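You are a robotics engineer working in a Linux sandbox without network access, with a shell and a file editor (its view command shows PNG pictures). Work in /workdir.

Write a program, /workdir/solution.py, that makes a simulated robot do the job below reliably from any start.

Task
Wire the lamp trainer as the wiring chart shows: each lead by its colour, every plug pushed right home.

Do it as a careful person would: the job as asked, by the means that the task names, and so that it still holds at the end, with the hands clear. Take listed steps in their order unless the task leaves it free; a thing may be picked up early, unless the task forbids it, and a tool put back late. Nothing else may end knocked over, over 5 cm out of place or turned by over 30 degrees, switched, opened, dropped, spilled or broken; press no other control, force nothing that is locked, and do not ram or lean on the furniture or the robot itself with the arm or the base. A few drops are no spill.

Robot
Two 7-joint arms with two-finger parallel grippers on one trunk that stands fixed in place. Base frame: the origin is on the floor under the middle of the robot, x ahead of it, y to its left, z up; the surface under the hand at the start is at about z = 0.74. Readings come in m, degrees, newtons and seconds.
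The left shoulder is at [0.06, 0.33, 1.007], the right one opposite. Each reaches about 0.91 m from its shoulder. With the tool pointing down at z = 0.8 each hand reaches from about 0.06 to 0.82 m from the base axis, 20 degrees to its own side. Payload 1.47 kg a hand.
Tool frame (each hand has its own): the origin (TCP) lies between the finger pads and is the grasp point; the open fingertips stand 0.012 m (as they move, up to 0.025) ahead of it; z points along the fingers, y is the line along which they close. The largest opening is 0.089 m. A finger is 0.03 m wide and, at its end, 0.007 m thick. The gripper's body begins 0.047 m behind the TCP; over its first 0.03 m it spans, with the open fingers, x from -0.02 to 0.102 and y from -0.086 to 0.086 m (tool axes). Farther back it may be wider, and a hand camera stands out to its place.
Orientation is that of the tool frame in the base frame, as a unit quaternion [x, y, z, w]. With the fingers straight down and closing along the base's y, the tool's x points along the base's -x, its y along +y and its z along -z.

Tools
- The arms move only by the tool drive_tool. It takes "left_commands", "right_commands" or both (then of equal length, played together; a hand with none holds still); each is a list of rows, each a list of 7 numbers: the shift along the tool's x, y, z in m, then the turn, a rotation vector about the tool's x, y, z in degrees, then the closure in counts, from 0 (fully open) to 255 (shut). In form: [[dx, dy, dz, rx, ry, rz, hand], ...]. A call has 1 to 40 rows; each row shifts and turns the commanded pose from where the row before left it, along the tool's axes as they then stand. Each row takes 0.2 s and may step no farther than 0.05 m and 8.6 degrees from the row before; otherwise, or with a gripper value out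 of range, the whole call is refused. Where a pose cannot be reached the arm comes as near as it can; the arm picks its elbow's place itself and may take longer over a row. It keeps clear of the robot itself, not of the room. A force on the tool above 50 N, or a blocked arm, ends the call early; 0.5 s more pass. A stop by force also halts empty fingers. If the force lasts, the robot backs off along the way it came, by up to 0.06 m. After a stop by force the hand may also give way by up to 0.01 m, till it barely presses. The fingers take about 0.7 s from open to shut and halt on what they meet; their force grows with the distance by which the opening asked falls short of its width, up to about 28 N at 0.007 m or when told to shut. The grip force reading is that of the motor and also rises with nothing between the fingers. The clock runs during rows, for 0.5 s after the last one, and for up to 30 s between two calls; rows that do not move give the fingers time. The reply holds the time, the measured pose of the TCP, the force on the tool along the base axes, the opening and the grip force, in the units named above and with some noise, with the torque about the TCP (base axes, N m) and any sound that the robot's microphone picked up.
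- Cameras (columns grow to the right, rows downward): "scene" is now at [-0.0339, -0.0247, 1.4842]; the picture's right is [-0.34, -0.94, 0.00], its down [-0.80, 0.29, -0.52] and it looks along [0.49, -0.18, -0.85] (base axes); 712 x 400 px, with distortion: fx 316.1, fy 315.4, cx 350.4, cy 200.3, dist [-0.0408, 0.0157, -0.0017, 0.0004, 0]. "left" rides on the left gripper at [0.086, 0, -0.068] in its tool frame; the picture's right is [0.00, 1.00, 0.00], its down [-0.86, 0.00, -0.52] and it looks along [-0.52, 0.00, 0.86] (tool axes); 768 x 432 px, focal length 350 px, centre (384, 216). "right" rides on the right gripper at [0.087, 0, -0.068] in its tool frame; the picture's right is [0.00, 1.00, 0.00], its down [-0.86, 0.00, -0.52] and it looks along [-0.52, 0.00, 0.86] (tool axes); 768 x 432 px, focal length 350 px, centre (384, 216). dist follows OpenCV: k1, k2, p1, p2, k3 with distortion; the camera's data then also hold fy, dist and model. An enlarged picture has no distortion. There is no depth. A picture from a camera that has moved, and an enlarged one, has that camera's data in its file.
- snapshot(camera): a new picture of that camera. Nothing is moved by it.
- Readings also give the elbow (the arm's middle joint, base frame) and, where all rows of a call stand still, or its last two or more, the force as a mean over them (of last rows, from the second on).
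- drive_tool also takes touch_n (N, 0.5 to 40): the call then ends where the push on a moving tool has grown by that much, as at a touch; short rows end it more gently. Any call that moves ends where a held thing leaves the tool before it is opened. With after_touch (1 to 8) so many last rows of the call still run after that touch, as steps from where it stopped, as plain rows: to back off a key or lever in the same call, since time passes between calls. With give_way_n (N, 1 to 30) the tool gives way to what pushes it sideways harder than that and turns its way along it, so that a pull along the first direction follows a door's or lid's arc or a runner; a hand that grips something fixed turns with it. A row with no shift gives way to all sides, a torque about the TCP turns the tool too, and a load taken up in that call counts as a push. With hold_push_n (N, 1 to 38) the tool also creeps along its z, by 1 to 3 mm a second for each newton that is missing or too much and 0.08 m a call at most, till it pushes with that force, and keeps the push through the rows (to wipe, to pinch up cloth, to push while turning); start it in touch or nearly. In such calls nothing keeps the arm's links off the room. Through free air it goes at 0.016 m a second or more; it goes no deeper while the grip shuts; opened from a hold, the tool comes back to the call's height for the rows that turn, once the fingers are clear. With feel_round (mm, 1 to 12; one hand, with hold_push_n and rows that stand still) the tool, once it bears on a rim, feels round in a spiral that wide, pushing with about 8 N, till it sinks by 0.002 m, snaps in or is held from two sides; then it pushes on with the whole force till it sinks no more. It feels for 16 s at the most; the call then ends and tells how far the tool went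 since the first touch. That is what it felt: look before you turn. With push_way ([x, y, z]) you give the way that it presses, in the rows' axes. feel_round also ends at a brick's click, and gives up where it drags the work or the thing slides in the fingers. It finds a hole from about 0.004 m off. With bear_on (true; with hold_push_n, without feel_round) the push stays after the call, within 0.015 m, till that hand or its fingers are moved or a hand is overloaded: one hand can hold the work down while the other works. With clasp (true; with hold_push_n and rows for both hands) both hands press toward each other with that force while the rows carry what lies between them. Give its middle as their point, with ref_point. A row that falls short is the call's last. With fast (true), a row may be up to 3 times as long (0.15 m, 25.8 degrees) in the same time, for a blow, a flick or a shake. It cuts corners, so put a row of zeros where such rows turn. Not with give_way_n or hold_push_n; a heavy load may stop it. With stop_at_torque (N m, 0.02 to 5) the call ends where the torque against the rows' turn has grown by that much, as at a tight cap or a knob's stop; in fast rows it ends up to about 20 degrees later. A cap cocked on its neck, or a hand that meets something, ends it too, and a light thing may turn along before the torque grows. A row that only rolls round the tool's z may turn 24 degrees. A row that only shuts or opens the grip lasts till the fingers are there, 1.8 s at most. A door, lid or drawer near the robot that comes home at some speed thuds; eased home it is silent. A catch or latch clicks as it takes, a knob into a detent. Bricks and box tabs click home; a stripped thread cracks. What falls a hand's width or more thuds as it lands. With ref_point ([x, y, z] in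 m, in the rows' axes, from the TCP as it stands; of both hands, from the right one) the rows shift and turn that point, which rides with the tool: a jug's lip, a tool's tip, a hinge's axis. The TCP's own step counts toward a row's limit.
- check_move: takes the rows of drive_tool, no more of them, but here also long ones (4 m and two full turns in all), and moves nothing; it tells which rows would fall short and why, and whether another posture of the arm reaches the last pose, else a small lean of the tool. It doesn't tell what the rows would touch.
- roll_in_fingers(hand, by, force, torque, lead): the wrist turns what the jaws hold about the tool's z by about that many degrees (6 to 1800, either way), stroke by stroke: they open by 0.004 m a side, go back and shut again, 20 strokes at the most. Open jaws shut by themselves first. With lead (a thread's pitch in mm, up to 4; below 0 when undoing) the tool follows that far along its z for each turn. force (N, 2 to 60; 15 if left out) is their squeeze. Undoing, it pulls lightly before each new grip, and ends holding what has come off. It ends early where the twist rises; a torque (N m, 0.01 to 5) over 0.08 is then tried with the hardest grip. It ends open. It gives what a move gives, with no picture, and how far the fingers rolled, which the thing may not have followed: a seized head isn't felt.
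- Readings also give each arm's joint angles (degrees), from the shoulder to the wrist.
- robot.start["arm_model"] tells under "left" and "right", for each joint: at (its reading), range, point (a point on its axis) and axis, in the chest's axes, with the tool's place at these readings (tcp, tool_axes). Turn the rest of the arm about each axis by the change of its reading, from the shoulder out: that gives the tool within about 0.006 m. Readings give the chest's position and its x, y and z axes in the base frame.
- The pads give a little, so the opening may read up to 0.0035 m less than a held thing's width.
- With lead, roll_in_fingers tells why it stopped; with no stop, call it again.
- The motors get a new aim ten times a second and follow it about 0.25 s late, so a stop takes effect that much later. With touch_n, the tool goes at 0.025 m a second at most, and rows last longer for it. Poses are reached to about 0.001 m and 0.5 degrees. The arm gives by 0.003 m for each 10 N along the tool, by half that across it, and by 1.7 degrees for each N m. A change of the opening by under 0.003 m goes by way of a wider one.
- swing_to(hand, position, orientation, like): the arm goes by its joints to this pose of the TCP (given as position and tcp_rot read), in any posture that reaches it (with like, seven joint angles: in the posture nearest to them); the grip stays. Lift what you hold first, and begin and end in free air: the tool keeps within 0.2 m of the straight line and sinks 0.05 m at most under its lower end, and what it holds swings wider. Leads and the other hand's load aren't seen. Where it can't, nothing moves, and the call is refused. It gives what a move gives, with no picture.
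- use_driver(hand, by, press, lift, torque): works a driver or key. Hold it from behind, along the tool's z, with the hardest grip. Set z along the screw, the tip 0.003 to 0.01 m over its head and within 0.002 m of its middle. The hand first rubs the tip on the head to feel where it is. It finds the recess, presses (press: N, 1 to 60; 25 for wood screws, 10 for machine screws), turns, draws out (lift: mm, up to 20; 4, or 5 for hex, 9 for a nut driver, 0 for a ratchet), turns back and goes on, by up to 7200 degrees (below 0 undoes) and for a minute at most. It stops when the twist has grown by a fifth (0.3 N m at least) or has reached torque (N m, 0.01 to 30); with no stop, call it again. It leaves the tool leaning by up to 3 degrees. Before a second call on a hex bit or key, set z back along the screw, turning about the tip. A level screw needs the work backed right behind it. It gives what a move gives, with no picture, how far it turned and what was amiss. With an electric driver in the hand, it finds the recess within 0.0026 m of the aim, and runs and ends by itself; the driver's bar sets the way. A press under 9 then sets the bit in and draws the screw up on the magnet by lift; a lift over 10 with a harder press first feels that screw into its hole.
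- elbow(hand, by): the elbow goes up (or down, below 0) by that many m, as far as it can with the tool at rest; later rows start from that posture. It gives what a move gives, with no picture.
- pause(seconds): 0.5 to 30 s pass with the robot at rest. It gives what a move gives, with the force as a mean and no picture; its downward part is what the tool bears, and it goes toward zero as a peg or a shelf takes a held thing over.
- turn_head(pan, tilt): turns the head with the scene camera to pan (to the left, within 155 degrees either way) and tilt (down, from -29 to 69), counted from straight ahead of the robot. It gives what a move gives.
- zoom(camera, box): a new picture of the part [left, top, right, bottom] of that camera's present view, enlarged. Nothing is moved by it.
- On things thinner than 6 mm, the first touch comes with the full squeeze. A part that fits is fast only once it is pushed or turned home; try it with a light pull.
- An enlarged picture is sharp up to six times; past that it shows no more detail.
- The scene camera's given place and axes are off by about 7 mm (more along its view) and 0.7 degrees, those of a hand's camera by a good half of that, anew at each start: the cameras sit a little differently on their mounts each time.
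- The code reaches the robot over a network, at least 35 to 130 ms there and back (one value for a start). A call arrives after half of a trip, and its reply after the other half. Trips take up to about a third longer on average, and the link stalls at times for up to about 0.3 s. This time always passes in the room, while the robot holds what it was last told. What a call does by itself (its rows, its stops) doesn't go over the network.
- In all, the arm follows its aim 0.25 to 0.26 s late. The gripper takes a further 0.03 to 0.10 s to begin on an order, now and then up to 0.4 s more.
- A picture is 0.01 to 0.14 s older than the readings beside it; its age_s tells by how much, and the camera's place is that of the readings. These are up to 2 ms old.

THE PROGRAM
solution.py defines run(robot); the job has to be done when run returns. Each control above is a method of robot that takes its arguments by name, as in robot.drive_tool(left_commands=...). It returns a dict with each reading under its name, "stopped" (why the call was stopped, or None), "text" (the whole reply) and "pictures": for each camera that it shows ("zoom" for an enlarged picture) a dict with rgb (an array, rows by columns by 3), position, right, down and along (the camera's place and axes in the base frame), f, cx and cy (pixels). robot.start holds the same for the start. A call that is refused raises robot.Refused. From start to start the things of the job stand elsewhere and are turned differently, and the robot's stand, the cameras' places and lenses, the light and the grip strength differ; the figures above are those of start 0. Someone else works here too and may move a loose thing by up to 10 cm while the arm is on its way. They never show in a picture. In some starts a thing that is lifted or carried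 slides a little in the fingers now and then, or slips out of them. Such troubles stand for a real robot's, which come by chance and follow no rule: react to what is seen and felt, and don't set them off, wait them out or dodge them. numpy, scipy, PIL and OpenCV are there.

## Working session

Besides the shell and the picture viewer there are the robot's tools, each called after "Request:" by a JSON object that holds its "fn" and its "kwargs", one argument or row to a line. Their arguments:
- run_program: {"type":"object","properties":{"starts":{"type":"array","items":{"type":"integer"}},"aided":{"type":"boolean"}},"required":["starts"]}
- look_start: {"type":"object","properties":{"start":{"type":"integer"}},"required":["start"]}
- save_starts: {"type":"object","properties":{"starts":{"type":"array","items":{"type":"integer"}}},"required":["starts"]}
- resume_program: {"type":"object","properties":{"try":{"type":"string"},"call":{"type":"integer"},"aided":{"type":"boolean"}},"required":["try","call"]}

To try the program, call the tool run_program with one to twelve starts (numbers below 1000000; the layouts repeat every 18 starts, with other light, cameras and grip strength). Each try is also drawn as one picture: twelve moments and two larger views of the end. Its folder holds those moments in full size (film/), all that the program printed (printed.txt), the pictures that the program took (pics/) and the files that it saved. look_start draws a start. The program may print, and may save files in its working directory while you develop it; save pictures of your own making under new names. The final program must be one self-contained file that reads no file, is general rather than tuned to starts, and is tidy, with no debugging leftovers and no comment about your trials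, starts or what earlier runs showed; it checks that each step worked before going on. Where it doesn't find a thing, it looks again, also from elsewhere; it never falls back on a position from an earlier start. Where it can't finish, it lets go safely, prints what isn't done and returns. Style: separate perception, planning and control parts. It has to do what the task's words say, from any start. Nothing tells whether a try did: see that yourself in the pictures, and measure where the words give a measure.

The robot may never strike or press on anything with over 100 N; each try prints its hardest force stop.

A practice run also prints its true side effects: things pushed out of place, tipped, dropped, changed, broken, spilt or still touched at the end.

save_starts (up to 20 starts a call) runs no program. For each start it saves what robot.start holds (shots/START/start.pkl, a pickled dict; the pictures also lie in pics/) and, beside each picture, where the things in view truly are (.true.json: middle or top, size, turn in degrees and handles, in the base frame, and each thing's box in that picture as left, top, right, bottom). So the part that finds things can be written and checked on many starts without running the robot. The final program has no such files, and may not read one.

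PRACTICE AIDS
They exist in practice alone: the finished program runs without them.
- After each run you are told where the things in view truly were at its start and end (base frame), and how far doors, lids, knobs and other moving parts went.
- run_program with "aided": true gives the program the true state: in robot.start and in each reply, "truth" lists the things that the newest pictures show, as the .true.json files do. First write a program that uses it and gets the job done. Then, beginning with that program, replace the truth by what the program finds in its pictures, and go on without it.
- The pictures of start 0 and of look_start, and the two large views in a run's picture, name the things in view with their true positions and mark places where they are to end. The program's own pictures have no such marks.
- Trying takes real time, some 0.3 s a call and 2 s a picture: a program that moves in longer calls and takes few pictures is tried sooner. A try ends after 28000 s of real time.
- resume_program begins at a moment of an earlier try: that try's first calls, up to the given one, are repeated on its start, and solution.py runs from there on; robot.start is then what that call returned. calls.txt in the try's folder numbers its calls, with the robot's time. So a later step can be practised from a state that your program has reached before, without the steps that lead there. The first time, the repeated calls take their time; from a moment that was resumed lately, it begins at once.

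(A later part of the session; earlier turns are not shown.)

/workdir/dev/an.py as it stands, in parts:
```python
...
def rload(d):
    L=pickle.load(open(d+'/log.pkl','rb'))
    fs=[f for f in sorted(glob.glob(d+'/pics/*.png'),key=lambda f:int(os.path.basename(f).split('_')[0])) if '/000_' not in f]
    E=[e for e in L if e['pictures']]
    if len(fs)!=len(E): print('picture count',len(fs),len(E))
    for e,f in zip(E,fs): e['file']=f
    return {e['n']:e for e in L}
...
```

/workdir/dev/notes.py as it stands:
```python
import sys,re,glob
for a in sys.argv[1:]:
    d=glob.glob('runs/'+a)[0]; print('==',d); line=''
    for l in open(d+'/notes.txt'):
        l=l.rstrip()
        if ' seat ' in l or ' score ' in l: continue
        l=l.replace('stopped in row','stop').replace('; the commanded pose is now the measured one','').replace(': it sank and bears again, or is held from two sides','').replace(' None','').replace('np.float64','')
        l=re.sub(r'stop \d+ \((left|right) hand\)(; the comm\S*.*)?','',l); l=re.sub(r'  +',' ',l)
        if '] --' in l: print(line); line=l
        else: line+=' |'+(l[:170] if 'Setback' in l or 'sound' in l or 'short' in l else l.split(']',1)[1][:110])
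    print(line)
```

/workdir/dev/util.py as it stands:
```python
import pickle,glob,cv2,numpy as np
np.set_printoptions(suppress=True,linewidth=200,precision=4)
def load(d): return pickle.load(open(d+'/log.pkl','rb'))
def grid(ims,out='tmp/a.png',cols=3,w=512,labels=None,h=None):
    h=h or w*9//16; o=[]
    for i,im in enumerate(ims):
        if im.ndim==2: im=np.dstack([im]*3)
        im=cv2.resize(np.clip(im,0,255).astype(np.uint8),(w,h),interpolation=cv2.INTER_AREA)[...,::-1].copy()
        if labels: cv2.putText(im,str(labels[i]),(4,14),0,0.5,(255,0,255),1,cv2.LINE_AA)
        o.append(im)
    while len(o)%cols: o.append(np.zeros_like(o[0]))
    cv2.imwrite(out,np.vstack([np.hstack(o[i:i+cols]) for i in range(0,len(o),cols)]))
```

```bash
cd /workdir && cat dev/an.py && ./py dev/an.py 016_start22 48 70; ls runs/016_start22 runs/016_start22/film; ls runs/016_start22/pics | head -50
```

```text
from util import *
from sol import *
import json,os
def rload(d):
    L=pickle.load(open(d+'/log.pkl','rb'))
    fs=[f for f in sorted(glob.glob(d+'/pics/*.png'),key=lambda f:int(os.path.basename(f).split('_')[0])) if '/000_' not in f]
    E=[e for e in L if e['pictures']]
    if len(fs)!=len(E): print('picture count',len(fs),len(E))
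    for e,f in zip(E,fs): e['file']=f
    return {e['n']:e for e in L}
def pic(d,e):
    c=list(e['pictures'])[0]; p=dict(e['pictures'][c]); p['rgb']=cv2.imread(e['file'])[...,::-1].copy(); return p
def panel(e): return Panel(e['cal'][0],e['cal'][1])
def view(d,e): return View(pic(d,e),e['cal'][2][e['kw']['camera']])
def pose(e,s): return Pose.from_reading(e[s+'_position'],e[s+'_tcp_rot'],90*SIDES[s])
def extra(e): return [l[:200] for l in e['text'].split('\n') if not l.startswith(('clock','left_','right_','chest','head pan')) and 'allow' not in l]
def show(d,a,b):
    L=rload(d)
    for n in range(a,min(b,len(L))+1):
        e=L[n]; s='left' if ('left_commands' in e['kw'] or e['kw'].get('hand')=='left') else 'right'
        if 'clock' in e and s+'_position' in e:
            p=pose(e,s); P=panel(e) if 'cal' in e else None
            print(n,e['name'],'/'.join(e['who'][1:4][::-1]),s[0],len(e['kw'].get(s+'_commands',[])),e['clock'],(P.local(p.position)*1000).round(1) if P else p.position,np.round([p.heading,p.tilt,p.roll],1),'F',e[s+'_force'],'w',e[s+'_width'],'J',np.round(e[s+'_joint angles']).astype(int).tolist(),extra(e))
        else: print(n,e['name'],extra(e) if e['name']=='check_move' else '')
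def surveys(d): return [e for e in rload(d).values() if e['name']=='zoom' and 'survey' in e['who']]
if __name__=='__main__':
    import sys; show(glob.glob('runs/'+sys.argv[1])[0],int(sys.argv[2]),int(sys.argv[3]))
48 zoom 
49 zoom 
50 check_move ['every row is in reach']
51 drive_tool pick/move/follow l 11 84.1 [230.6  46.8  44.7] [36.9 32.8 -0.1] F [0.5, 0.6, 0.2] w 0.0392 J [20, -8, -13, 156, -76, 25, -67] []
52 zoom 
53 drive_tool place/move/follow l 7 86.4 [234.3  45.1   4.3] [38.  32.8 -0.1] F [-0.7, 0.5, -0.5] w 0.0392 J [19, 2, -13, 153, -89, 22, -52] []
54 drive_tool pick/lower/follow l 3 88.1 [233.3  45.5 -15. ] [38.  32.8 -0.1] F [0.7, -0.3, -0.3] w 0.0392 J [19, 6, -13, 152, -95, 21, -44] []
55 drive_tool move_plug/pick/shut l 2 89.3 [233.4  45.6 -15.1] [38.  32.8 -0.1] F [0.6, 0.1, -0.4] w 0.0294 J [19, 6, -13, 152, -95, 21, -44] []
56 drive_tool work/let_go/follow l 11 92.0 [232.9  45.6  -2.5] [38.2 33.1 -0.2] F [0.5, -0.1, 0.3] w 0.0294 J [19, 3, -12, 153, -92, 22, -48] []
57 drive_tool let_go/lower/follow l 3 93.5 [233.1  46.8 -15.1] [38.2 33.1 -0.2] F [-0.2, 0.1, 0.6] w 0.0294 J [19, 6, -12, 152, -96, 22, -43] []
58 drive_tool work/let_go/release l 2 94.5 [233.1  46.8 -15.1] [38.2 33.1 -0.2] F [-0.1, -0.2, 0.5] w 0.0294 J [19, 6, -12, 152, -96, 22, -43] []
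59 drive_tool let_go/retreat/follow l 3 95.7 [218.5  70.4  26.5] [38.  33.1 -0.2] F [-0.6, -0.2, -0.1] w 0.0294 J [21, -7, -10, 159, -79, 26, -58] []
60 drive_tool work/park/follow l 9 98.1 [330.5 153.3 265.9] [40.1  0.  -0.3] F [-0.4, 0.3, 0.1] w 0.0294 J [31, -49, -30, 136, -22, 88, -129] []
61 zoom 
62 zoom 
63 check_move ['every row is in reach']
64 drive_tool pick/move/follow l 16 104.8 [ 49.2 117.2  46.7] [100.3  20.3  -0.2] F [0.1, 0.8, 0.4] w 0.0289 J [32, 8, 8, 130, -17, 58, -30] ['heard: thud, thud']
65 zoom 
66 drive_tool let_go/retreat/follow l 3 106.3 [ 31.7 115.9  92.7] [100.3  20.1  -0.2] F [-0.2, -0.8, -0.1] w 0.0289 J [32, 6, 9, 125, -15, 66, -31] []
67 drive_tool work/park/follow l 13 109.5 [332.7 152.7 262.7] [39.7 -0.4 -0.4] F [0.0, 0.4, -0.2] w 0.0289 J [31, -48, -30, 136, -22, 88, -130] []
68 zoom 
69 zoom 
70 drive_tool <lambda>/look_for/follow l 10 114.5 [129.7 168.8 204.5] [  4.8 -20.    0.3] F [-0.5, 0.5, -0.2] w 0.0289 J [56, -22, -32, 130, -1, 86, -147] []
runs/016_start22:
calls.txt
film
film.png
log.pkl
notes.txt
pics
printed.txt
solution.py

runs/016_start22/film:
00_0s.png
01_20s.png
02_38s.png
03_63s.png
04_86s.png
05_115s.png
06_140s.png
07_175s.png
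08_219s.png
09_275s.png
10_328s.png
11_398s.png
000_left.json
000_left.png
000_right.json
000_right.png
000_scene.json
000_scene.png
005_scene.json
005_scene.png
006_zoom.json
006_zoom.png
007_zoom.json
007_zoom.png
008_zoom.json
008_zoom.png
010_left.json
010_left.png
013_left.json
013_left.png
015_left.json
015_left.png
018_left.json
018_left.png
020_left.json
020_left.png
024_right.json
024_right.png
027_right.json
027_right.png
029_right.json
029_right.png
032_right.json
032_right.png
034_right.json
034_right.png
038_zoom.json
038_zoom.png
039_zoom.json
039_zoom.png
040_zoom.json
040_zoom.png
044_zoom.json
044_zoom.png
050_zoom.json
050_zoom.png
060_zoom.json
060_zoom.png
061_zoom.json
061_zoom.png
065_zoom.json
065_zoom.png
```

```bash
cd /workdir && python3 dev/notes.py 016_start26 016_start34 016_start35 016_start20 | cut -c1-330
```

```text
== runs/016_start26

[34] -- plug in green 6 left ([254, 135], 89, 0.99) [89.0, 12.0, 0.0] t 44.6 | look green [-1.3 0.4] 2 0.73 | down [-0.3 -0.3 0.7] | slide 2.3 0.0119 | push 6 True [ 0.1 0.6 -0.8] 
[55] -- move blue 5 left ([238, 48], 89, 0.99) ([269, 122], 89, 1.0) [-41.0, 20.0, 0.0] t 80.2 | look blue [ 1.7 -0.3] 0 0.77 | down [-0.6 -0.3 -0.2] |[61] Setback: the grip on the blue plug is 0.0296 m wide. |[69] short left hand would fall short: row 5 (row 5: joint 7 at its end (1 is at the shoulder); short by 0.011 m and 3.0
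[70] -- move blue 5 left ([238, 49], 129, 0.99) ([213, 126], 104, 1.0) [-51.0, 20.0, 8.0] t 105.2 | look blue [0.8 0.2] -1 0.76 | down [ 0.2 -0.8 0.7]
[86] -- move blue 5 left ([221, 121], 114, 0.97) ([247, 100], 114, 1.0) [-46.0, 33.0, -8.0] t 136.5 | look blue [1.3 1.2] 3 0.76 | down [ 0.4 -0.2 0.1]
[103] -- plug in black 4 left ([232, 220], 89, 0.98) [89.0, 12.0, 0.0] t 166.6 | look black [-0.3 -0.8] 1 0.76 | down [-0. 0.8 -0.5] | slide 0.3 0.0119 | push 4 True [ 0.2 -0.2 0.1] 
[125] -- move yellow 2 left ([232, 164], 89, 1.0) ([233, 194], 89, 1.0) [219.0, 20.0, 0.0] t 201.1 | look yellow [-0.5 1.2] 1 0.82 | down [-0.5 -0.6 -0.4]
[143] -- plug in yellow 2 left ([238, 181], 57, 1.0) [57.0, 12.0, 0.0] t 229.8 | look yellow [-0.8 -0.1] 1 0.84 | down [ 1.4 0.1 -0.2] | slide 2.3 0.012 | push 2 True [ 0.2 0.1 -1.1] 
[165] -- move yellow 7 right ([-193, 174], -85, 1.0) ([-159, 132], -60, 1.0) [-85.0, 33.0, 0.0] t 262.3 | look yellow [-0.2 -0.6] -1 0.88 | down [ 0.3 -0. 0.1]
[182] -- plug in yellow 7 right ([-160, 130], -58, 1.0) [-58.0, 12.0, 0.0] t 284.3 | look yellow [-1. -0.3] -1 0.89 | down [ 0.3 0.3 -0.2] | slide 0.5 0.012 | push 7 True [ 0.1 -0.2 0.1] ; the com
[203] -- move blue 8 right ([-201, 53], -97, 1.0) ([-147, 122], -97, 1.0) [-97.0, 0.0, 13.0] t 315.2 | look blue [ 0.5 -0.3] 0 0.8 | down [ 0.5 0.5 -0.1]
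[220] -- plug in blue 8 right ([-152, 123], -118, 1.0) [-118.0, 12.0, 0.0] t 337.6 | look blue [0.2 0.2] 1 0.83 | down [-0.8 -0.3 0.4] | slide 0.5 0.0116 | push 8 True [0.6 1.3 0.6] ; the com
[237] -- press home blue 8 right t 370.0 | rock False 0.4 [-12.8, 1.2, 2.4] 0.012
[254] -- move green 9 right ([-252, 102], -52, 0.99) ([-270, 126], -52, 1.0) [-52.0, 20.0, 0.0] t 401.1 | look green [0.3 0.2] -1 0.74 | down [ 0.7 0.4 -0.1]
[271] -- plug in green 9 right ([-271, 125], -54, 0.99) [-54.0, 12.0, 0.0] t 423.1 | look green [-1.5 -0.6] -3 0.75 | down [-0.4 -1.1 0.5] | slide 0.8 0.0118 | push 9 True [ 0.6 -0.8 -0.7] ; the com
[291] -- plug in black 10 right ([-248, 215], -88, 0.94) [-88.0, 12.0, 0.0] t 453.3 | look black [-3. 0.2] 2 0.63 | down [-1.3 0. -0.6] | slide -0.2 0.0119 | push 10 True [ 0.6 -0.1 0.3] ; the com
[310] -- lay anew blue 8 right 8 ([209, 167], 111, 1.0) t 484.4 |[318] sound ['move', 'lay_anew', 'work'] ['heard: pop'] | slide 0.5 0.0121 | push 8 True [-0.2 0.3 -0.5] ; the com
[334] -- plug in blue 5 left ([244, 151], 90, 1.0) [90.0, 12.0, 0.0] t 547.7 | look blue [-0.2 0.9] 0 0.8 | down [-0.2 -0.9 -1. ] | slide 0.8 0.0119 | push 5 True [ 0.2 -0.3 -0. ]  |[354] short left hand would fall short: row 9, 10 (row 9: the arm is stretched; short by 0.083 m and 5.0 degrees; another posture of the arm reaches
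[355] -- lay anew red 1 left ([236, 117], 92, 0.99) ([-91, 201], -117, 1.0) [92.0, 12.0, 0.0] t 581.0 | look red [2.3 0.9] 3 0.82 | down [-0.3 -1.5 -1. ] touch | slide -0.0 0.0121 | push 1 True [-0. -0.3 0.6] 
[376] -- move red 3 right ([-71, 192], -75, 0.99) ([-104, 199], -75, 1.0) [-75.0, 0.0, 13.0] t 635.8 | look red [-0.3 0.2] 0 0.86 | down [-1.1 -0. -0.1] touch
[393] -- plug in red 3 right ([-104, 198], -75, 1.0) [-75.0, 12.0, 0.0] t 660.9 | look red [-1. -0.4] 0 0.87 | down [-0.3 -0.5 -0.8] touch | slide 0.8 0.0119 | push 3 True [ 0.1 -0.6 -0.3] ; the com | Wired as the chart shows.
== runs/016_start34

[34] -- plug in green 6 left ([153, 156], 88, 0.98) [88.0, 12.0, 0.0] t 44.5 | look green [1.2 0.4] 2 0.72 | down [-0.7 -0.6 0.1] | slide 0.3 0.012 | push 6 True [ 0. -0.5 -0.6] 
[52] -- plug in blue 5 left ([272, 88], 91, 1.0) [91.0, 12.0, 0.0] t 76.8 | look blue [1.5 0.4] 2 0.78 | down [ 0.6 -0.6 -0.6] | slide 0.5 0.0119 | push 5 True [ 0.2 -0.7 -0.4] 
[73] -- plug in black 4 left ([182, 234], 93, 0.96) [93.0, 12.0, 0.0] t 110.9 | look black [ 0.3 -1.1] 0 0.71 | down [ 0.3 -0.7 -0.5] | slide 0.3 0.0121 | push 4 True [ 0.1 -0.2 -0.6]  | track 0.985 [0.2 0.2 0. ] -0.05
[93] -- plug in yellow 2 left ([150, 96], 96, 0.97) [96.0, 12.0, 0.0] t 144.6 | look yellow [2. 0.4] 1 0.86 | down [-0.8 -0.7 1. ] | slide 0.8 0.012 | push 2 True [-0.1 -0.4 -1.6]  | track 0.981 [-0.2 0. 0. ] 0.05
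[111] -- plug in yellow 7 right ([-206, 109], -81, 1.0) [-81.0, 12.0, 0.0] t 184.7 | look yellow [ 0.7 -0.8] 0 0.89 | down [-0.1 -0.4 0.2] | slide 1.0 0.012 | push 7 True [ 0.2 -0.9 -0.8] ; the com | track 0.979 [-0.2 0. 0. ] -0.0 |[130] short right hand would fall short: row 3, 4, 5 (row 3: joint 2, 7 at its end (1 is at the sh
[131] -- move blue 8 right ([-232, 53], -108, 1.0) ([-242, 119], -108, 1.0) [22.0, 0.0, 0.0] t 223.7 | look blue [ 0.5 -0.8] -3 0.76 |[135] Setback: the right hand was held up: out of reach. | track 0.98 [0.4 0. 0. ] -0.0 |[142] short right hand would fall short: row 4, 5 (row 4: joint 2, 7 at its end (1 is at the shoulder); sho
[147] -- move blue 8 right ([-233, 54], -111, 0.76) ([-239, 120], -111, 1.0) [19.0, 20.0, 0.0] t 247.7 | look blue [ 0.2 -0.1] 0 0.76 | down [-1.1 0.4 -0.7] | track 0.981 [-0.2 0. 0. ] -0.0 |[165] short right hand would fall short: row 5 (row 5: joint 7 at its end (1 is at the shoulder); short by 0.009 m and 36.0 degrees; anothe
[167] -- move blue 8 right ([-239, 121], -158, 1.0) ([-203, 152], -83, 1.0) [-158.0, 0.0, -8.0] t 285.7 | look blue [11.3 -8.1] 2 0.73 | down [-0.4 0.4 1.7] touch | track 0.98 [0. 0. 0.] -0.05
[184] -- plug in green 9 right ([-341, 142], -64, 0.97) [-64.0, 12.0, 0.0] t 320.3 | look green [-0. -0.8] -3 0.68 | down [0.4 0.5 0.3] | slide -0.5 0.0121 | push 9 True [ 0.4 -1.3 -1.1] ; the com
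[201] -- plug in blue 8 right ([-213, 146], -138, 0.96) [-138.0, 12.0, 0.0] t 357.7 | look blue [ 0.5 -0.1] 4 0.83 | down [-0.7 0.2 0.2] | slide 1.0 0.0124 | push 8 True [-0.8 -1.4 -1.4] ; the com | track 0.981 [0. 0. 0.] 0.05 |[219] short right hand would fall short: row 3 (row 3: joint 2, 4 at its end (1 is at the shoulder); s
[221] -- move black 10 right ([-273, 210], -81, 0.94) ([-266, 166], -81, 1.0) [-81.0, 33.0, 0.0] t 402.5 | look black [-1.7 -0.4] -8 0.66 | down [-0.5 0.5 0.2] | track 0.98 [-0.2 0. 0. ] -0.0
[239] -- plug in black 10 right ([-265, 167], -80, 0.99) [-80.0, 12.0, 0.0] t 441.8 | look black [0. 0.7] 1 0.69 | down [-0.3 -0.5 0.3] | slide 0.0 0.0118 | push 10 True [ 0.1 -0.7 -1.1] ; the com | track 0.978 [0.2 0. 0. ] -0.0 |[255] short left hand would fall short: row 9, 10 (row 9: the arm is stretched; short by 0.068 m and
[256] -- lay anew red 1 left ([224, 115], 87, 0.99) ([-63, 168], -114, 1.0) [87.0, 12.0, 0.0] t 482.9 | look red [ 1.5 -0.1] 2 0.83 | down [-0.6 0.5 0.2] | slide 0.5 0.0122 | push 1 True [ 0.4 -0.9 -0.6]  | track 0.98 [0. 0. 0.] -0.0
[276] -- plug in red 3 right ([-76, 171], -74, 0.99) [-74.0, 12.0, 0.0] t 548.9 | look red [-0.3 -0.6] 0 0.87 | down [-0.1 0.1 0.1] | slide 0.8 0.012 | push 3 True [ 0.6 -0.6 -1.2] ; the com | track 0.977 [-0.2 -0.2 0. ] 0.05 | Wired as the chart shows.
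== runs/016_start35
 | track 0.972 [-0.2 0. 0. ] -0.05
[33] -- plug in green 6 left ([226, 134], 91, 0.99) [91.0, 12.0, 0.0] t 45.2 | look green [0.7 0.4] 0 0.72 | down [-0.4 -0.1 -0.7] | slide 0.0 0.0118 | push 6 True [ 0.1 -0.4 -0.4]  | track 0.97 [0.4 0. 0. ] -0.0
[53] -- plug in blue 5 left ([255, 99], 97, 0.99) [97.0, 12.0, 0.0] t 94.5 | look blue [1. 0.9] 3 0.8 | down [ 0.3 -1.1 0.1] | slide -0.2 0.0119 | push 5 True [-0. -0.7 -0.9]  | track 0.97 [-0.2 0. 0. ] 0.0
[72] -- plug in black 4 left ([213, 254], 94, 0.9) [94.0, 12.0, 0.0] t 139.9 | look black [ 2.3 -2.1] 0 0.71 | down [-0.7 1. 0.5] | slide -0.8 0.0118 | push 4 True [ 0.1 -0.7 -0.6] 
[91] -- plug in yellow 2 left ([200, 196], 95, 1.0) [95.0, 12.0, 0.0] t 186.9 | look yellow [0.5 0.4] -1 0.85 | down [1.2 1.3 0.5] | slide -0.2 0.0121 | push 2 True [ 0.3 -0.8 -0.5] 
[111] -- move yellow 7 right ([-194, 177], -82, 1.0) ([-185, 118], -82, 1.0) [-82.0, 0.0, 13.0] t 230.0 | look yellow [ 1. -1.4] -3 0.88 | down [-0.7 -0.1 0.3]
[128] -- plug in yellow 7 right ([-186, 119], -82, 1.0) [-82.0, 12.0, 0.0] t 262.1 | look yellow [-0. -1.1] 0 0.89 | down [-1.3 -1.1 0.9] | slide 0.3 0.0121 | push 7 True [-0. -0.2 -0.8] ; the com | track 0.97 [ 0. -0.2 0. ] 0.05
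[147] -- plug in blue 8 right ([-197, 73], -71, 1.0) [-71.0, 12.0, 0.0] t 306.4 | look blue [ 1.3 -1.4] -2 0.83 | down [-0.2 0.4 -1.2] | slide 0.5 0.0122 | push 8 True [ 0.1 0.2 -0.1] ; the com | track 0.973 [0. 0.2 0. ] -0.0
[167] -- plug in green 9 right ([-285, 105], -53, 0.99) [-53.0, 12.0, 0.0] t 346.9 | look green [-1.2 -0.9] 0 0.76 | down [-0.7 0. 0.5] | slide -0.3 0.012 | push 9 True [ 0.3 -0.3 -0.7] ; the com | track 0.969 [ 0. -0.2 0. ] 0.0
[184] -- plug in black 10 right ([-259, 217], -85, 0.94) [-85.0, 12.0, 0.0] t 383.7 | look black [-1.5 -0.3] 1 0.73 | down [0.4 0.7 0.4] | slide 0.0 0.0121 | push 10 True [ 0. -0.3 -1.1] ; the com | track 0.973 [0. 0.2 0. ] 0.0
[206] -- move red 1 right ([-317, -23], -70, 1.0) ([-394, 13], -70, 1.0) [-250.0, 0.0, 0.0] t 432.4 | look red [ 0.2 -1.1] -3 0.78 |[210] Setback: the right hand was held up: out of reach. | track 0.969 [ 0. -0.2 0. ] 0.0
[217] -- move red 1 right ([-318, -22], -73, 0.78) ([-383, 37], -73, 1.0) [-253.0, 20.0, 0.0] t 467.5 | look red [-0. -0.1] 0 0.79 | down [-0.7 -0.1 -0.7] | track 0.973 [0. 0.2 0. ] 0.0
[233] -- lay anew red 3 right ([-383, 36], -71, 1.0) ([-209, 167], -111, 1.0) [-71.0, 12.0, 0.0] t 511.5 | look red [ 0.8 -0.6] -2 0.8 | down [-0.1 -0.4 -0. ] | slide 0.3 0.0119 | push 3 True [ 0.3 -0.5 -0.7] ; the com | track 0.969 [0. 0. 0.] -0.05
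[258] -- move red 1 right ([-188, 159], -73, 0.99) ([-197, 188], -73, 1.0) [-73.0, 20.0, 0.0] t 586.2 | look red [-0.3 -1.4] -1 0.86 | down [ 0.2 1.3 -1.3] | track 0.969 [ 0. -0.2 0. ] 0.05
[274] -- plug in red 1 right ([-197, 188], -73, 0.97) [-73.0, 12.0, 0.0] t 621.5 | look red [-0.8 -0.1] 0 0.87 | down [ 0. -0.6 -1.2] touch | slide 0.8 0.0123 | push 1 True [-0. 0.4 -0.2] ; the com | track 0.973 [0. 0.2 0. ] -0.0 | Wired as the chart shows.
== runs/016_start20
 | track 0.979 [ 0. -0.2 0. ] -0.0
[35] -- plug in green 6 left ([181, 156], 87, 0.98) [87.0, 12.0, 0.0] t 47.6 | look green [-0.5 0.9] 0 0.72 | down [-0.2 0.3 -0.8] touch | slide 0.0 0.0122 | push 6 True [ 0.4 -0.4 0.2]  | track 0.979 [0.2 0. 0. ] -0.0
[53] -- move blue 5 left ([152, 65], 96, 1.0) ([195, 85], 96, 1.0) [96.0, 0.0, -8.0] t 95.0 | look blue [0.7 2.4] 1 0.81 | down [-0.2 -0.6 0.2] touch | track 0.98 [-0.2 0. 0. ] -0.0
[68] -- plug in blue 5 left ([195, 83], 95, 0.98) [95.0, 12.0, 0.0] t 129.5 | look blue [1. 1.7] 0 0.79 | down [-0.9 -0.7 0.3] | slide 0.3 0.012 | push 5 True [ 0.2 -0.1 0. ]  | track 0.979 [0.2 0. 0. ] -0.0
[88] -- plug in black 4 left ([239, 244], 86, 0.88) [86.0, 12.0, 0.0] t 177.4 | look black [-0.5 -0.9] 1 0.71 | down [-1. -0.8 -0.3] | slide -0.7 0.0117 | push 4 True [0. 0.1 0.2]  | track 0.979 [-0.2 0.2 0. ] -0.05
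[108] -- plug in yellow 2 left ([270, 198], 88, 1.0) [88.0, 12.0, 0.0] t 223.7 | look yellow [0.8 1.2] 0 0.86 | down [ 0.4 0.2 -0.8] touch | slide 0.0 0.012 | push 2 True [ 0.1 -0.4 -0.1]  | track 0.977 [ 0.2 -0.2 0. ] 0.05
[128] -- move yellow 7 right ([-177, 219], -90, 1.0) ([-162, 174], -90, 1.0) [-90.0, 20.0, 0.0] t 264.7 | look yellow [ 1. -0.6] -1 0.88 | down [-0. -0.4 -0.3] | track 0.978 [-0.2 0. 0. ] -0.0
[144] -- move yellow 7 right ([-158, 178], -87, 1.0) ([-160, 208], -87, 1.0) [-87.0, 20.0, 0.0] t 298.6 | look yellow [ 2.2 -0.4] 1 0.87 | down [ 1.2 -0.3 1. ]
[161] -- plug in yellow 7 right ([-158, 206], -85, 1.0) [-85.0, 12.0, 0.0] t 330.0 | look yellow [1. 0.4] -1 0.87 | down [ 0.6 -0.6 -0.4] | slide -0.0 0.0121 | push 7 True [ 0. -0. 0.3] ; the com
[184] -- plug in blue 8 right ([-263, 135], -108, 1.0) [-108.0, 12.0, 0.0] t 375.6 | look blue [2.2 0.7] 1 0.83 | down [ 0.6 -0.3 -0. ] | slide 0.0 0.0123 | push 8 True [-0.2 -0.3 0.1] ; the com | track 0.978 [0.2 0. 0. ] -0.0
[205] -- plug in green 9 right ([-306, 172], -69, 0.99) [-69.0, 12.0, 0.0] t 420.8 | look green [0.5 0.1] -1 0.68 | down [0.1 0.1 1. ] | slide 0.3 0.0122 | push 9 True [ 0.2 -0.5 -0.8] ; the com | track 0.978 [-0.2 0. 0. ] -0.0
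[225] -- plug in black 10 right ([-237, 263], -88, 0.94) [-88.0, 12.0, 0.0] t 467.6 | look black [-1.2 0.6] -5 0.63 | down [-0.1 -0.2 0.7] | slide -0.7 0.012 | push 10 True [ 0.1 -0.7 -0.6] ; the com | track 0.978 [0. 0. 0.] -0.0
[245] -- move red 1 right ([-305, 41], -79, 1.0) ([-313, 85], -79, 1.0) [-79.0, 0.0, 0.0] t 511.7 | look red [ 0.8 -0.3] -1 0.8 | down [-0.4 0.2 0.6] | track 0.978 [0.2 0. 0. ] -0.0
[261] -- lay anew red 3 right ([-313, 84], -81, 1.0) ([-184, 218], -120, 1.0) [-81.0, 12.0, 0.0] t 547.3 | look red [ 0.3 -0.3] 0 0.78 | down [ 1.2 0.7 -0.6] | slide 0.3 0.0121 | push 3 True [ 0.2 0.4 -0.2] ; the com | track 0.978 [-0.2 0. 0. ] -0.0
[285] -- plug in red 1 right ([-165, 215], -82, 1.0) [-82.0, 12.0, 0.0] t 618.5 | look red [ 0.5 -0.1] 1 0.86 | down [ 1.1 -0.2 -0.5] | slide 0.3 0.012 | push 1 True [0.2 0.5 0. ] ; the com | track 0.978 [0.2 0. 0. ] -0.0 | Wired as the chart shows.
```

```bash
cd /workdir && ./py - <<'EOF' 2>&1 | tail -3
EOF
cat > tmp/m22.py <<'EOF'
from an import *
d='runs/016_start22'
L=rload(d)
ims=[]
for n in (49,52,61,62,65,68):
    e=L[n]
    if 'file' in e:
        im=cv2.imread(e['file']); im=cv2.resize(im,(768,432)); cv2.putText(im,str(n),(10,30),0,1,(0,0,255),2); ims.append(im)
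while len(ims)%2: ims.append(np.zeros_like(ims[0]))
cv2.imwrite('tmp/m22.png',np.vstack([np.hstack(ims[i:i+2]) for i in range(0,len(ims),2)]))
EOF
./py tmp/m22.py; cat runs/016_start22/printed.txt
```

```text
[55] Setback: the grip on the blue plug is 0.0294 m wide.
[65] Setback: the blue plug is not where it was seen.
[227] Not done: the blue lead is not in socket 5; the blue lead is not in socket 8.
```

View /workdir/tmp/m22.png

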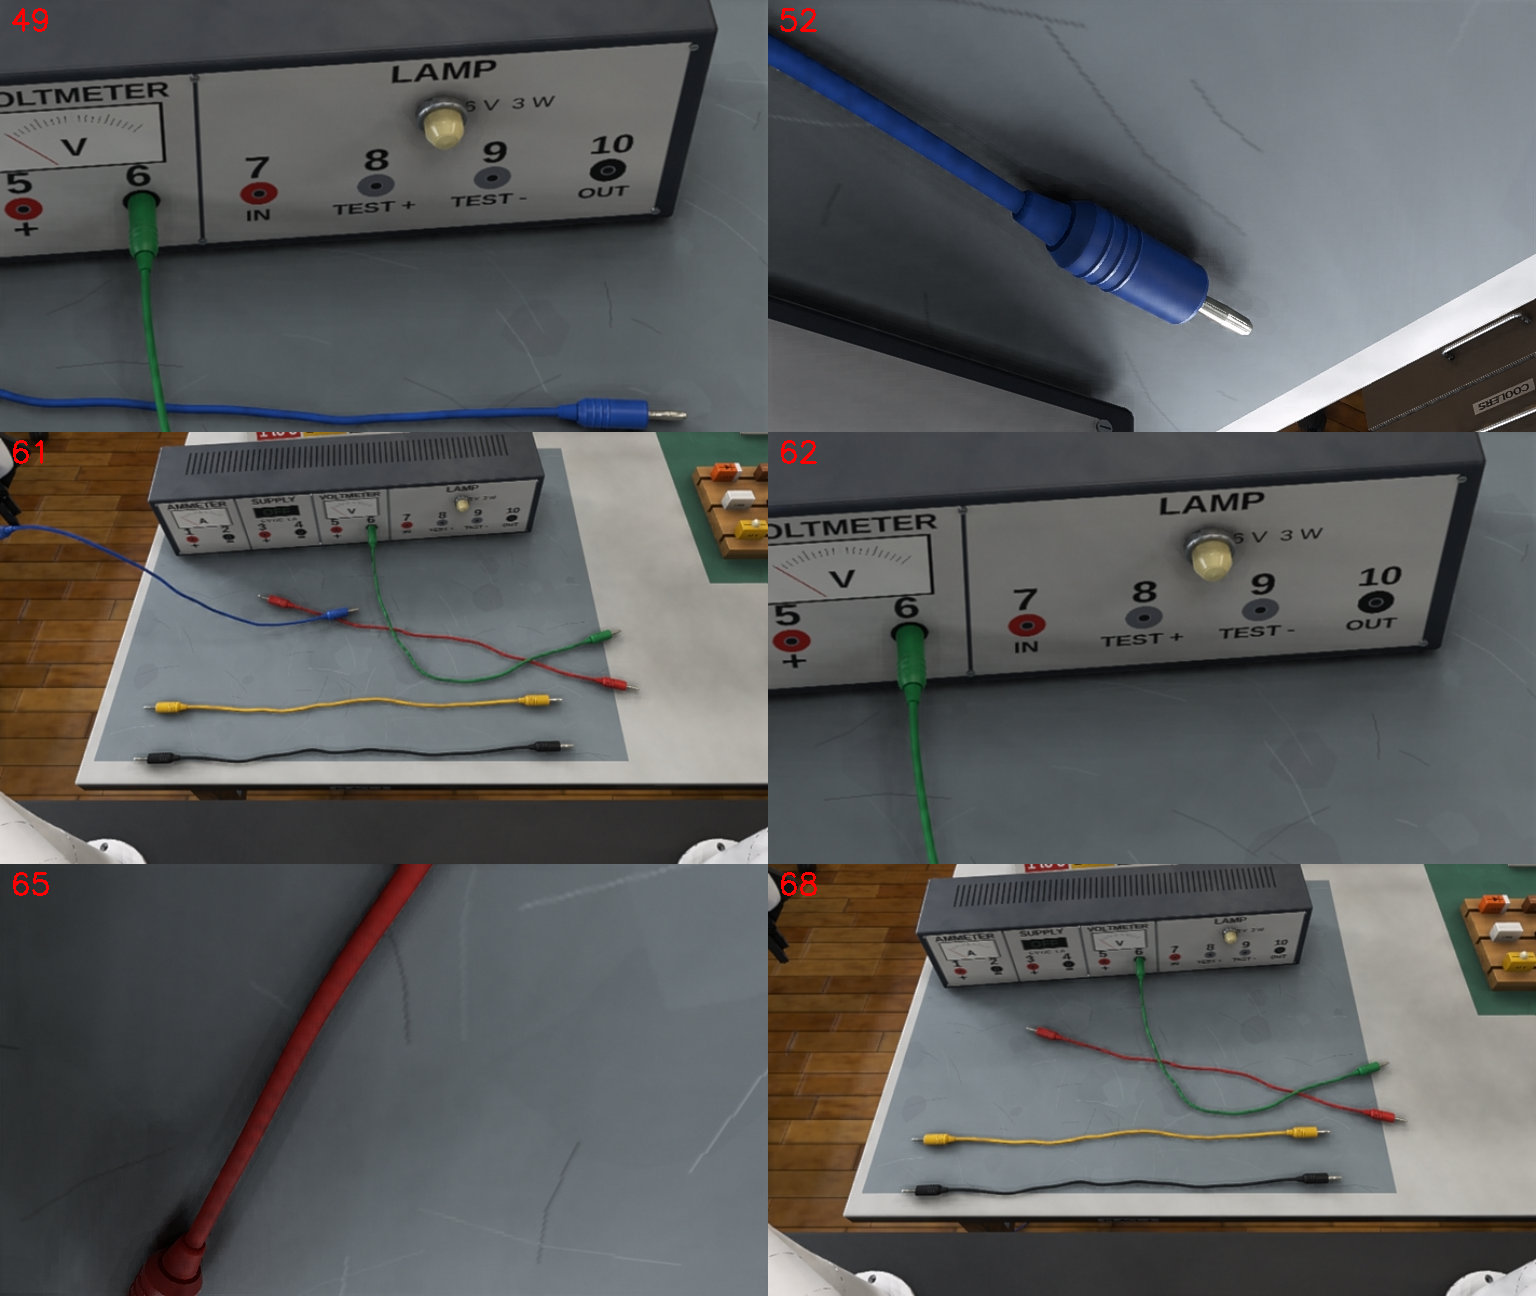

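```bash
cd /workdir && ./py dev/an.py 016_start26 56 68; echo; ./py dev/an.py 016_start34 129 153; echo; ./py dev/an.py 016_start35 205 222
```

```text
56 drive_tool pick/move/follow l 18 88.6 [234.   50.6  46.4] [-40.1  20.   -0.3] F [-0.7, -0.2, -0.4] w 0.039 J [73, -32, -67, 165, -58, 21, -161] []
57 zoom 
58 drive_tool place/move/follow l 7 90.9 [238.3  47.9   1.7] [-40.2  19.9   0.3] F [-0.1, 0.1, 0.1] w 0.039 J [90, -14, -88, 164, -64, 2, -156] []
59 drive_tool place/move/follow l 3 92.0 [238.4  47.8   3. ] [-40.2  19.9   0.3] F [0.6, -0.2, 0.7] w 0.039 J [89, -14, -87, 164, -64, 2, -156] []
60 drive_tool pick/lower/follow l 3 93.7 [237.6  49.3 -15.2] [-40.2  19.9   0.3] F [0.3, 0.2, -0.7] w 0.039 J [128, -6, -125, 164, -60, -8, -157] []
61 drive_tool move_plug/pick/shut l 2 94.8 [237.6  49.3 -15. ] [-40.2  20.    0.3] F [-0.4, 0.8, 2.4] w 0.0296 J [128, -6, -125, 164, -60, -8, -157] []
62 drive_tool work/let_go/follow l 10 97.9 [240.5  49.7  -4.3] [-40.2  20.    0.3] F [0.3, 0.5, 0.2] w 0.0121 J [97, -17, -97, 162, -78, 4, -145] []
63 drive_tool let_go/lower/follow l 3 99.2 [236.3  50.9 -13.1] [-40.2  19.9   0.3] F [0.5, -0.1, -1.1] w 0.0121 J [110, -16, -108, 159, -87, 2, -136] []
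64 drive_tool work/let_go/release l 2 100.3 [236.3  50.9 -13. ] [-40.2  19.9   0.3] F [0.1, 0.2, -0.2] w 0.0251 J [109, -16, -108, 159, -87, 2, -136] []
65 drive_tool let_go/retreat/follow l 3 101.5 [249.   62.7  35. ] [-40.2  20.    0.3] F [-0.8, 0.2, 0.4] w 0.0251 J [72, -36, -71, 167, -68, 23, -157] []
66 drive_tool work/park/follow l 16 105.2 [442.6  89.1 264.6] [39.9 -0.3 -0.1] F [0.4, 0.2, 0.6] w 0.0251 J [39, -52, -35, 135, -26, 91, -124] []
67 zoom 
68 zoom 

129 zoom 
130 check_move ['right hand would fall short: row 3, 4, 5 (row 3: joint 2, 7 at its end (1 is at the shoulder); short by 0.004 m and 2.0 degrees; another posture of the arm reaches the last pose)']
131 check_move ['every row is in reach']
132 drive_tool pick/move/follow r 14 239.7 [-226.9   52.5   40.4] [18.9 -0.2  0. ] F [-0.1, -0.2, -0.9] w 0.039 J [49, -19, -42, 158, -20, 38, -174] []
133 zoom 
134 drive_tool place/move/follow r 7 241.9 [-227.5   48.     5.2] [16.1  2.2 -0.7] F [-2.7, 1.6, 14.6] w 0.039 J [51, -11, -44, 161, -18, 26, -173] []
135 drive_tool place/move/follow r 4 243.2 [-226.4   47.9    5.4] [16.1  2.6 -0.1] F [-7.9, -0.8, 30.0] w 0.039 J [60, -13, -55, 160, -23, 26, -170] []
136 drive_tool let_go/retreat/follow r 3 244.4 [-232.1   55.9   44.3] [16.1 -2.2  0.7] F [-0.7, -0.4, 0.1] w 0.039 J [56, -22, -50, 156, -24, 43, -169] []
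137 drive_tool let_go/retreat/follow r 1 245.1 [-226.    49.8   56.3] [16.   2.6 -0.1] F [0.3, -0.6, 0.3] w 0.039 J [53, -26, -47, 158, -29, 41, -165] []
138 drive_tool work/park/follow r 10 247.7 [-351.8   87.5  265. ] [-40.1   0.3  -0. ] F [-0.4, -1.0, 0.8] w 0.039 J [28, -47, -28, 137, -20, 87, -131] []
139 zoom 
140 zoom 
141 zoom 
142 check_move ['right hand would fall short: row 4, 5 (row 4: joint 2, 7 at its end (1 is at the shoulder); short by 0.136 m and 0.0 degrees; another posture of the arm reaches the last pose)']
143 check_move ['right hand would fall short: row 4, 5 (row 4: joint 2, 7 at its end (1 is at the shoulder); short by 0.14 m and 0.0 degrees; another posture of the arm reaches the last pose)']
144 check_move ['right hand would fall short: row 4, 5 (row 4: joint 2, 7 at its end (1 is at the shoulder); short by 0.137 m and 1.0 degrees; another posture of the arm reaches the last pose)']
145 check_move ["right hand would fall short: row 4 (row 4: the arm would meet the robot's body; short by 0.006 m and 0.0 degrees; no clear posture reaches the last pose from here; it does with the tool turned by [-12"]
146 check_move ['right hand would fall short: row 4, 5 (row 4: joint 2, 7 at its end (1 is at the shoulder); short by 0.129 m and 0.0 degrees; another posture of the arm reaches the last pose)']
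147 check_move ['every row is in reach']
148 drive_tool pick/move/follow r 16 263.1 [-225.1   52.    43.7] [15.9 20.1 -0.1] F [1.5, -0.1, 0.6] w 0.039 J [40, -29, -46, 172, -53, 16, -152] []
149 zoom 
150 drive_tool place/move/follow r 7 265.2 [-223.4   51.3    2. ] [15.9 20.1 -0.1] F [0.2, -0.3, -0.1] w 0.039 J [32, -8, -41, 169, -65, -3, -140] []
151 drive_tool place/move/follow r 3 266.4 [-223.5   51.1    3. ] [15.9 20.1 -0.1] F [0.3, 0.3, -0.3] w 0.039 J [33, -9, -41, 170, -64, -3, -140] []
152 drive_tool pick/lower/follow r 3 268.9 [-224.4   53.1  -13.8] [15.9 20.1 -0.1] F [-0.6, -0.3, -0.1] w 0.039 J [79, -28, -91, 164, -100, 17, -115] []
153 drive_tool pick/lower/follow r 3 270.1 [-223.9   52.9  -15.7] [15.9 20.1 -0.1] F [-0.7, 0.5, -0.5] w 0.039 J [80, -28, -93, 164, -101, 18, -114] []

205 zoom 
206 check_move ['every row is in reach']
207 drive_tool pick/move/follow r 32 455.2 [-312.   -23.5   43.1] [-255.    -0.1    0.1] F [-0.7, 0.8, 0.3] w 0.0207 J [-4, 7, 14, 134, -3, 39, 87] []
208 zoom 
209 drive_tool place/move/follow r 7 457.5 [-313.6  -22.3    6.8] [-256.9    0.6   -1.1] F [-5.0, 2.6, 14.2] w 0.0207 J [-4, 11, 13, 137, -3, 31, 89] []
210 drive_tool place/move/follow r 4 458.9 [-312.7  -22.1    5.9] [-257.5    1.3   -1.4] F [-9.9, 3.4, 31.6] w 0.0207 J [-4, 11, 13, 137, -2, 31, 88] []
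211 drive_tool let_go/retreat/follow r 3 460.1 [-317.1  -18.7   41.3] [-258.8   -0.4    0.7] F [-0.4, 0.2, 0.3] w 0.0207 J [-3, 6, 12, 135, -3, 40, 91] []
212 drive_tool let_go/retreat/follow r 1 460.9 [-314.5  -21.3   55.8] [-257.7    1.2   -0.9] F [-0.3, 0.5, -0.3] w 0.0207 J [-4, 4, 13, 135, 0, 40, 87] []
213 drive_tool work/park/follow r 30 467.5 [-470.2  121.4  265.3] [-40.1   0.2  -0.2] F [1.0, -0.1, -0.5] w 0.0207 J [24, -45, -25, 136, -18, 86, -134] []
214 zoom 
215 zoom 
216 zoom 
217 check_move ['every row is in reach']
218 drive_tool pick/move/follow r 35 491.0 [-314.9  -20.9   47.6] [-257.9   20.     0.2] F [0.3, -0.7, -0.2] w 0.0207 J [1, 8, 1, 131, 27, 48, 60] []
219 zoom 
220 drive_tool place/move/follow r 7 493.3 [-317.5  -21.2    1. ] [-257.9   20.     0.2] F [-0.3, -0.7, 1.0] w 0.0207 J [1, 15, 1, 132, 30, 41, 56] []
221 drive_tool place/move/follow r 3 494.5 [-316.1  -20.9    2.7] [-257.9   20.    -0.3] F [0.2, 0.5, 0.2] w 0.0207 J [1, 14, 1, 133, 31, 41, 56] []
222 drive_tool pick/lower/follow r 3 496.2 [-316.6  -20.6  -15.7] [-258.    19.9   -0.2] F [-0.7, 0.1, -0.4] w 0.0207 J [1, 17, 2, 133, 32, 38, 54] []
```

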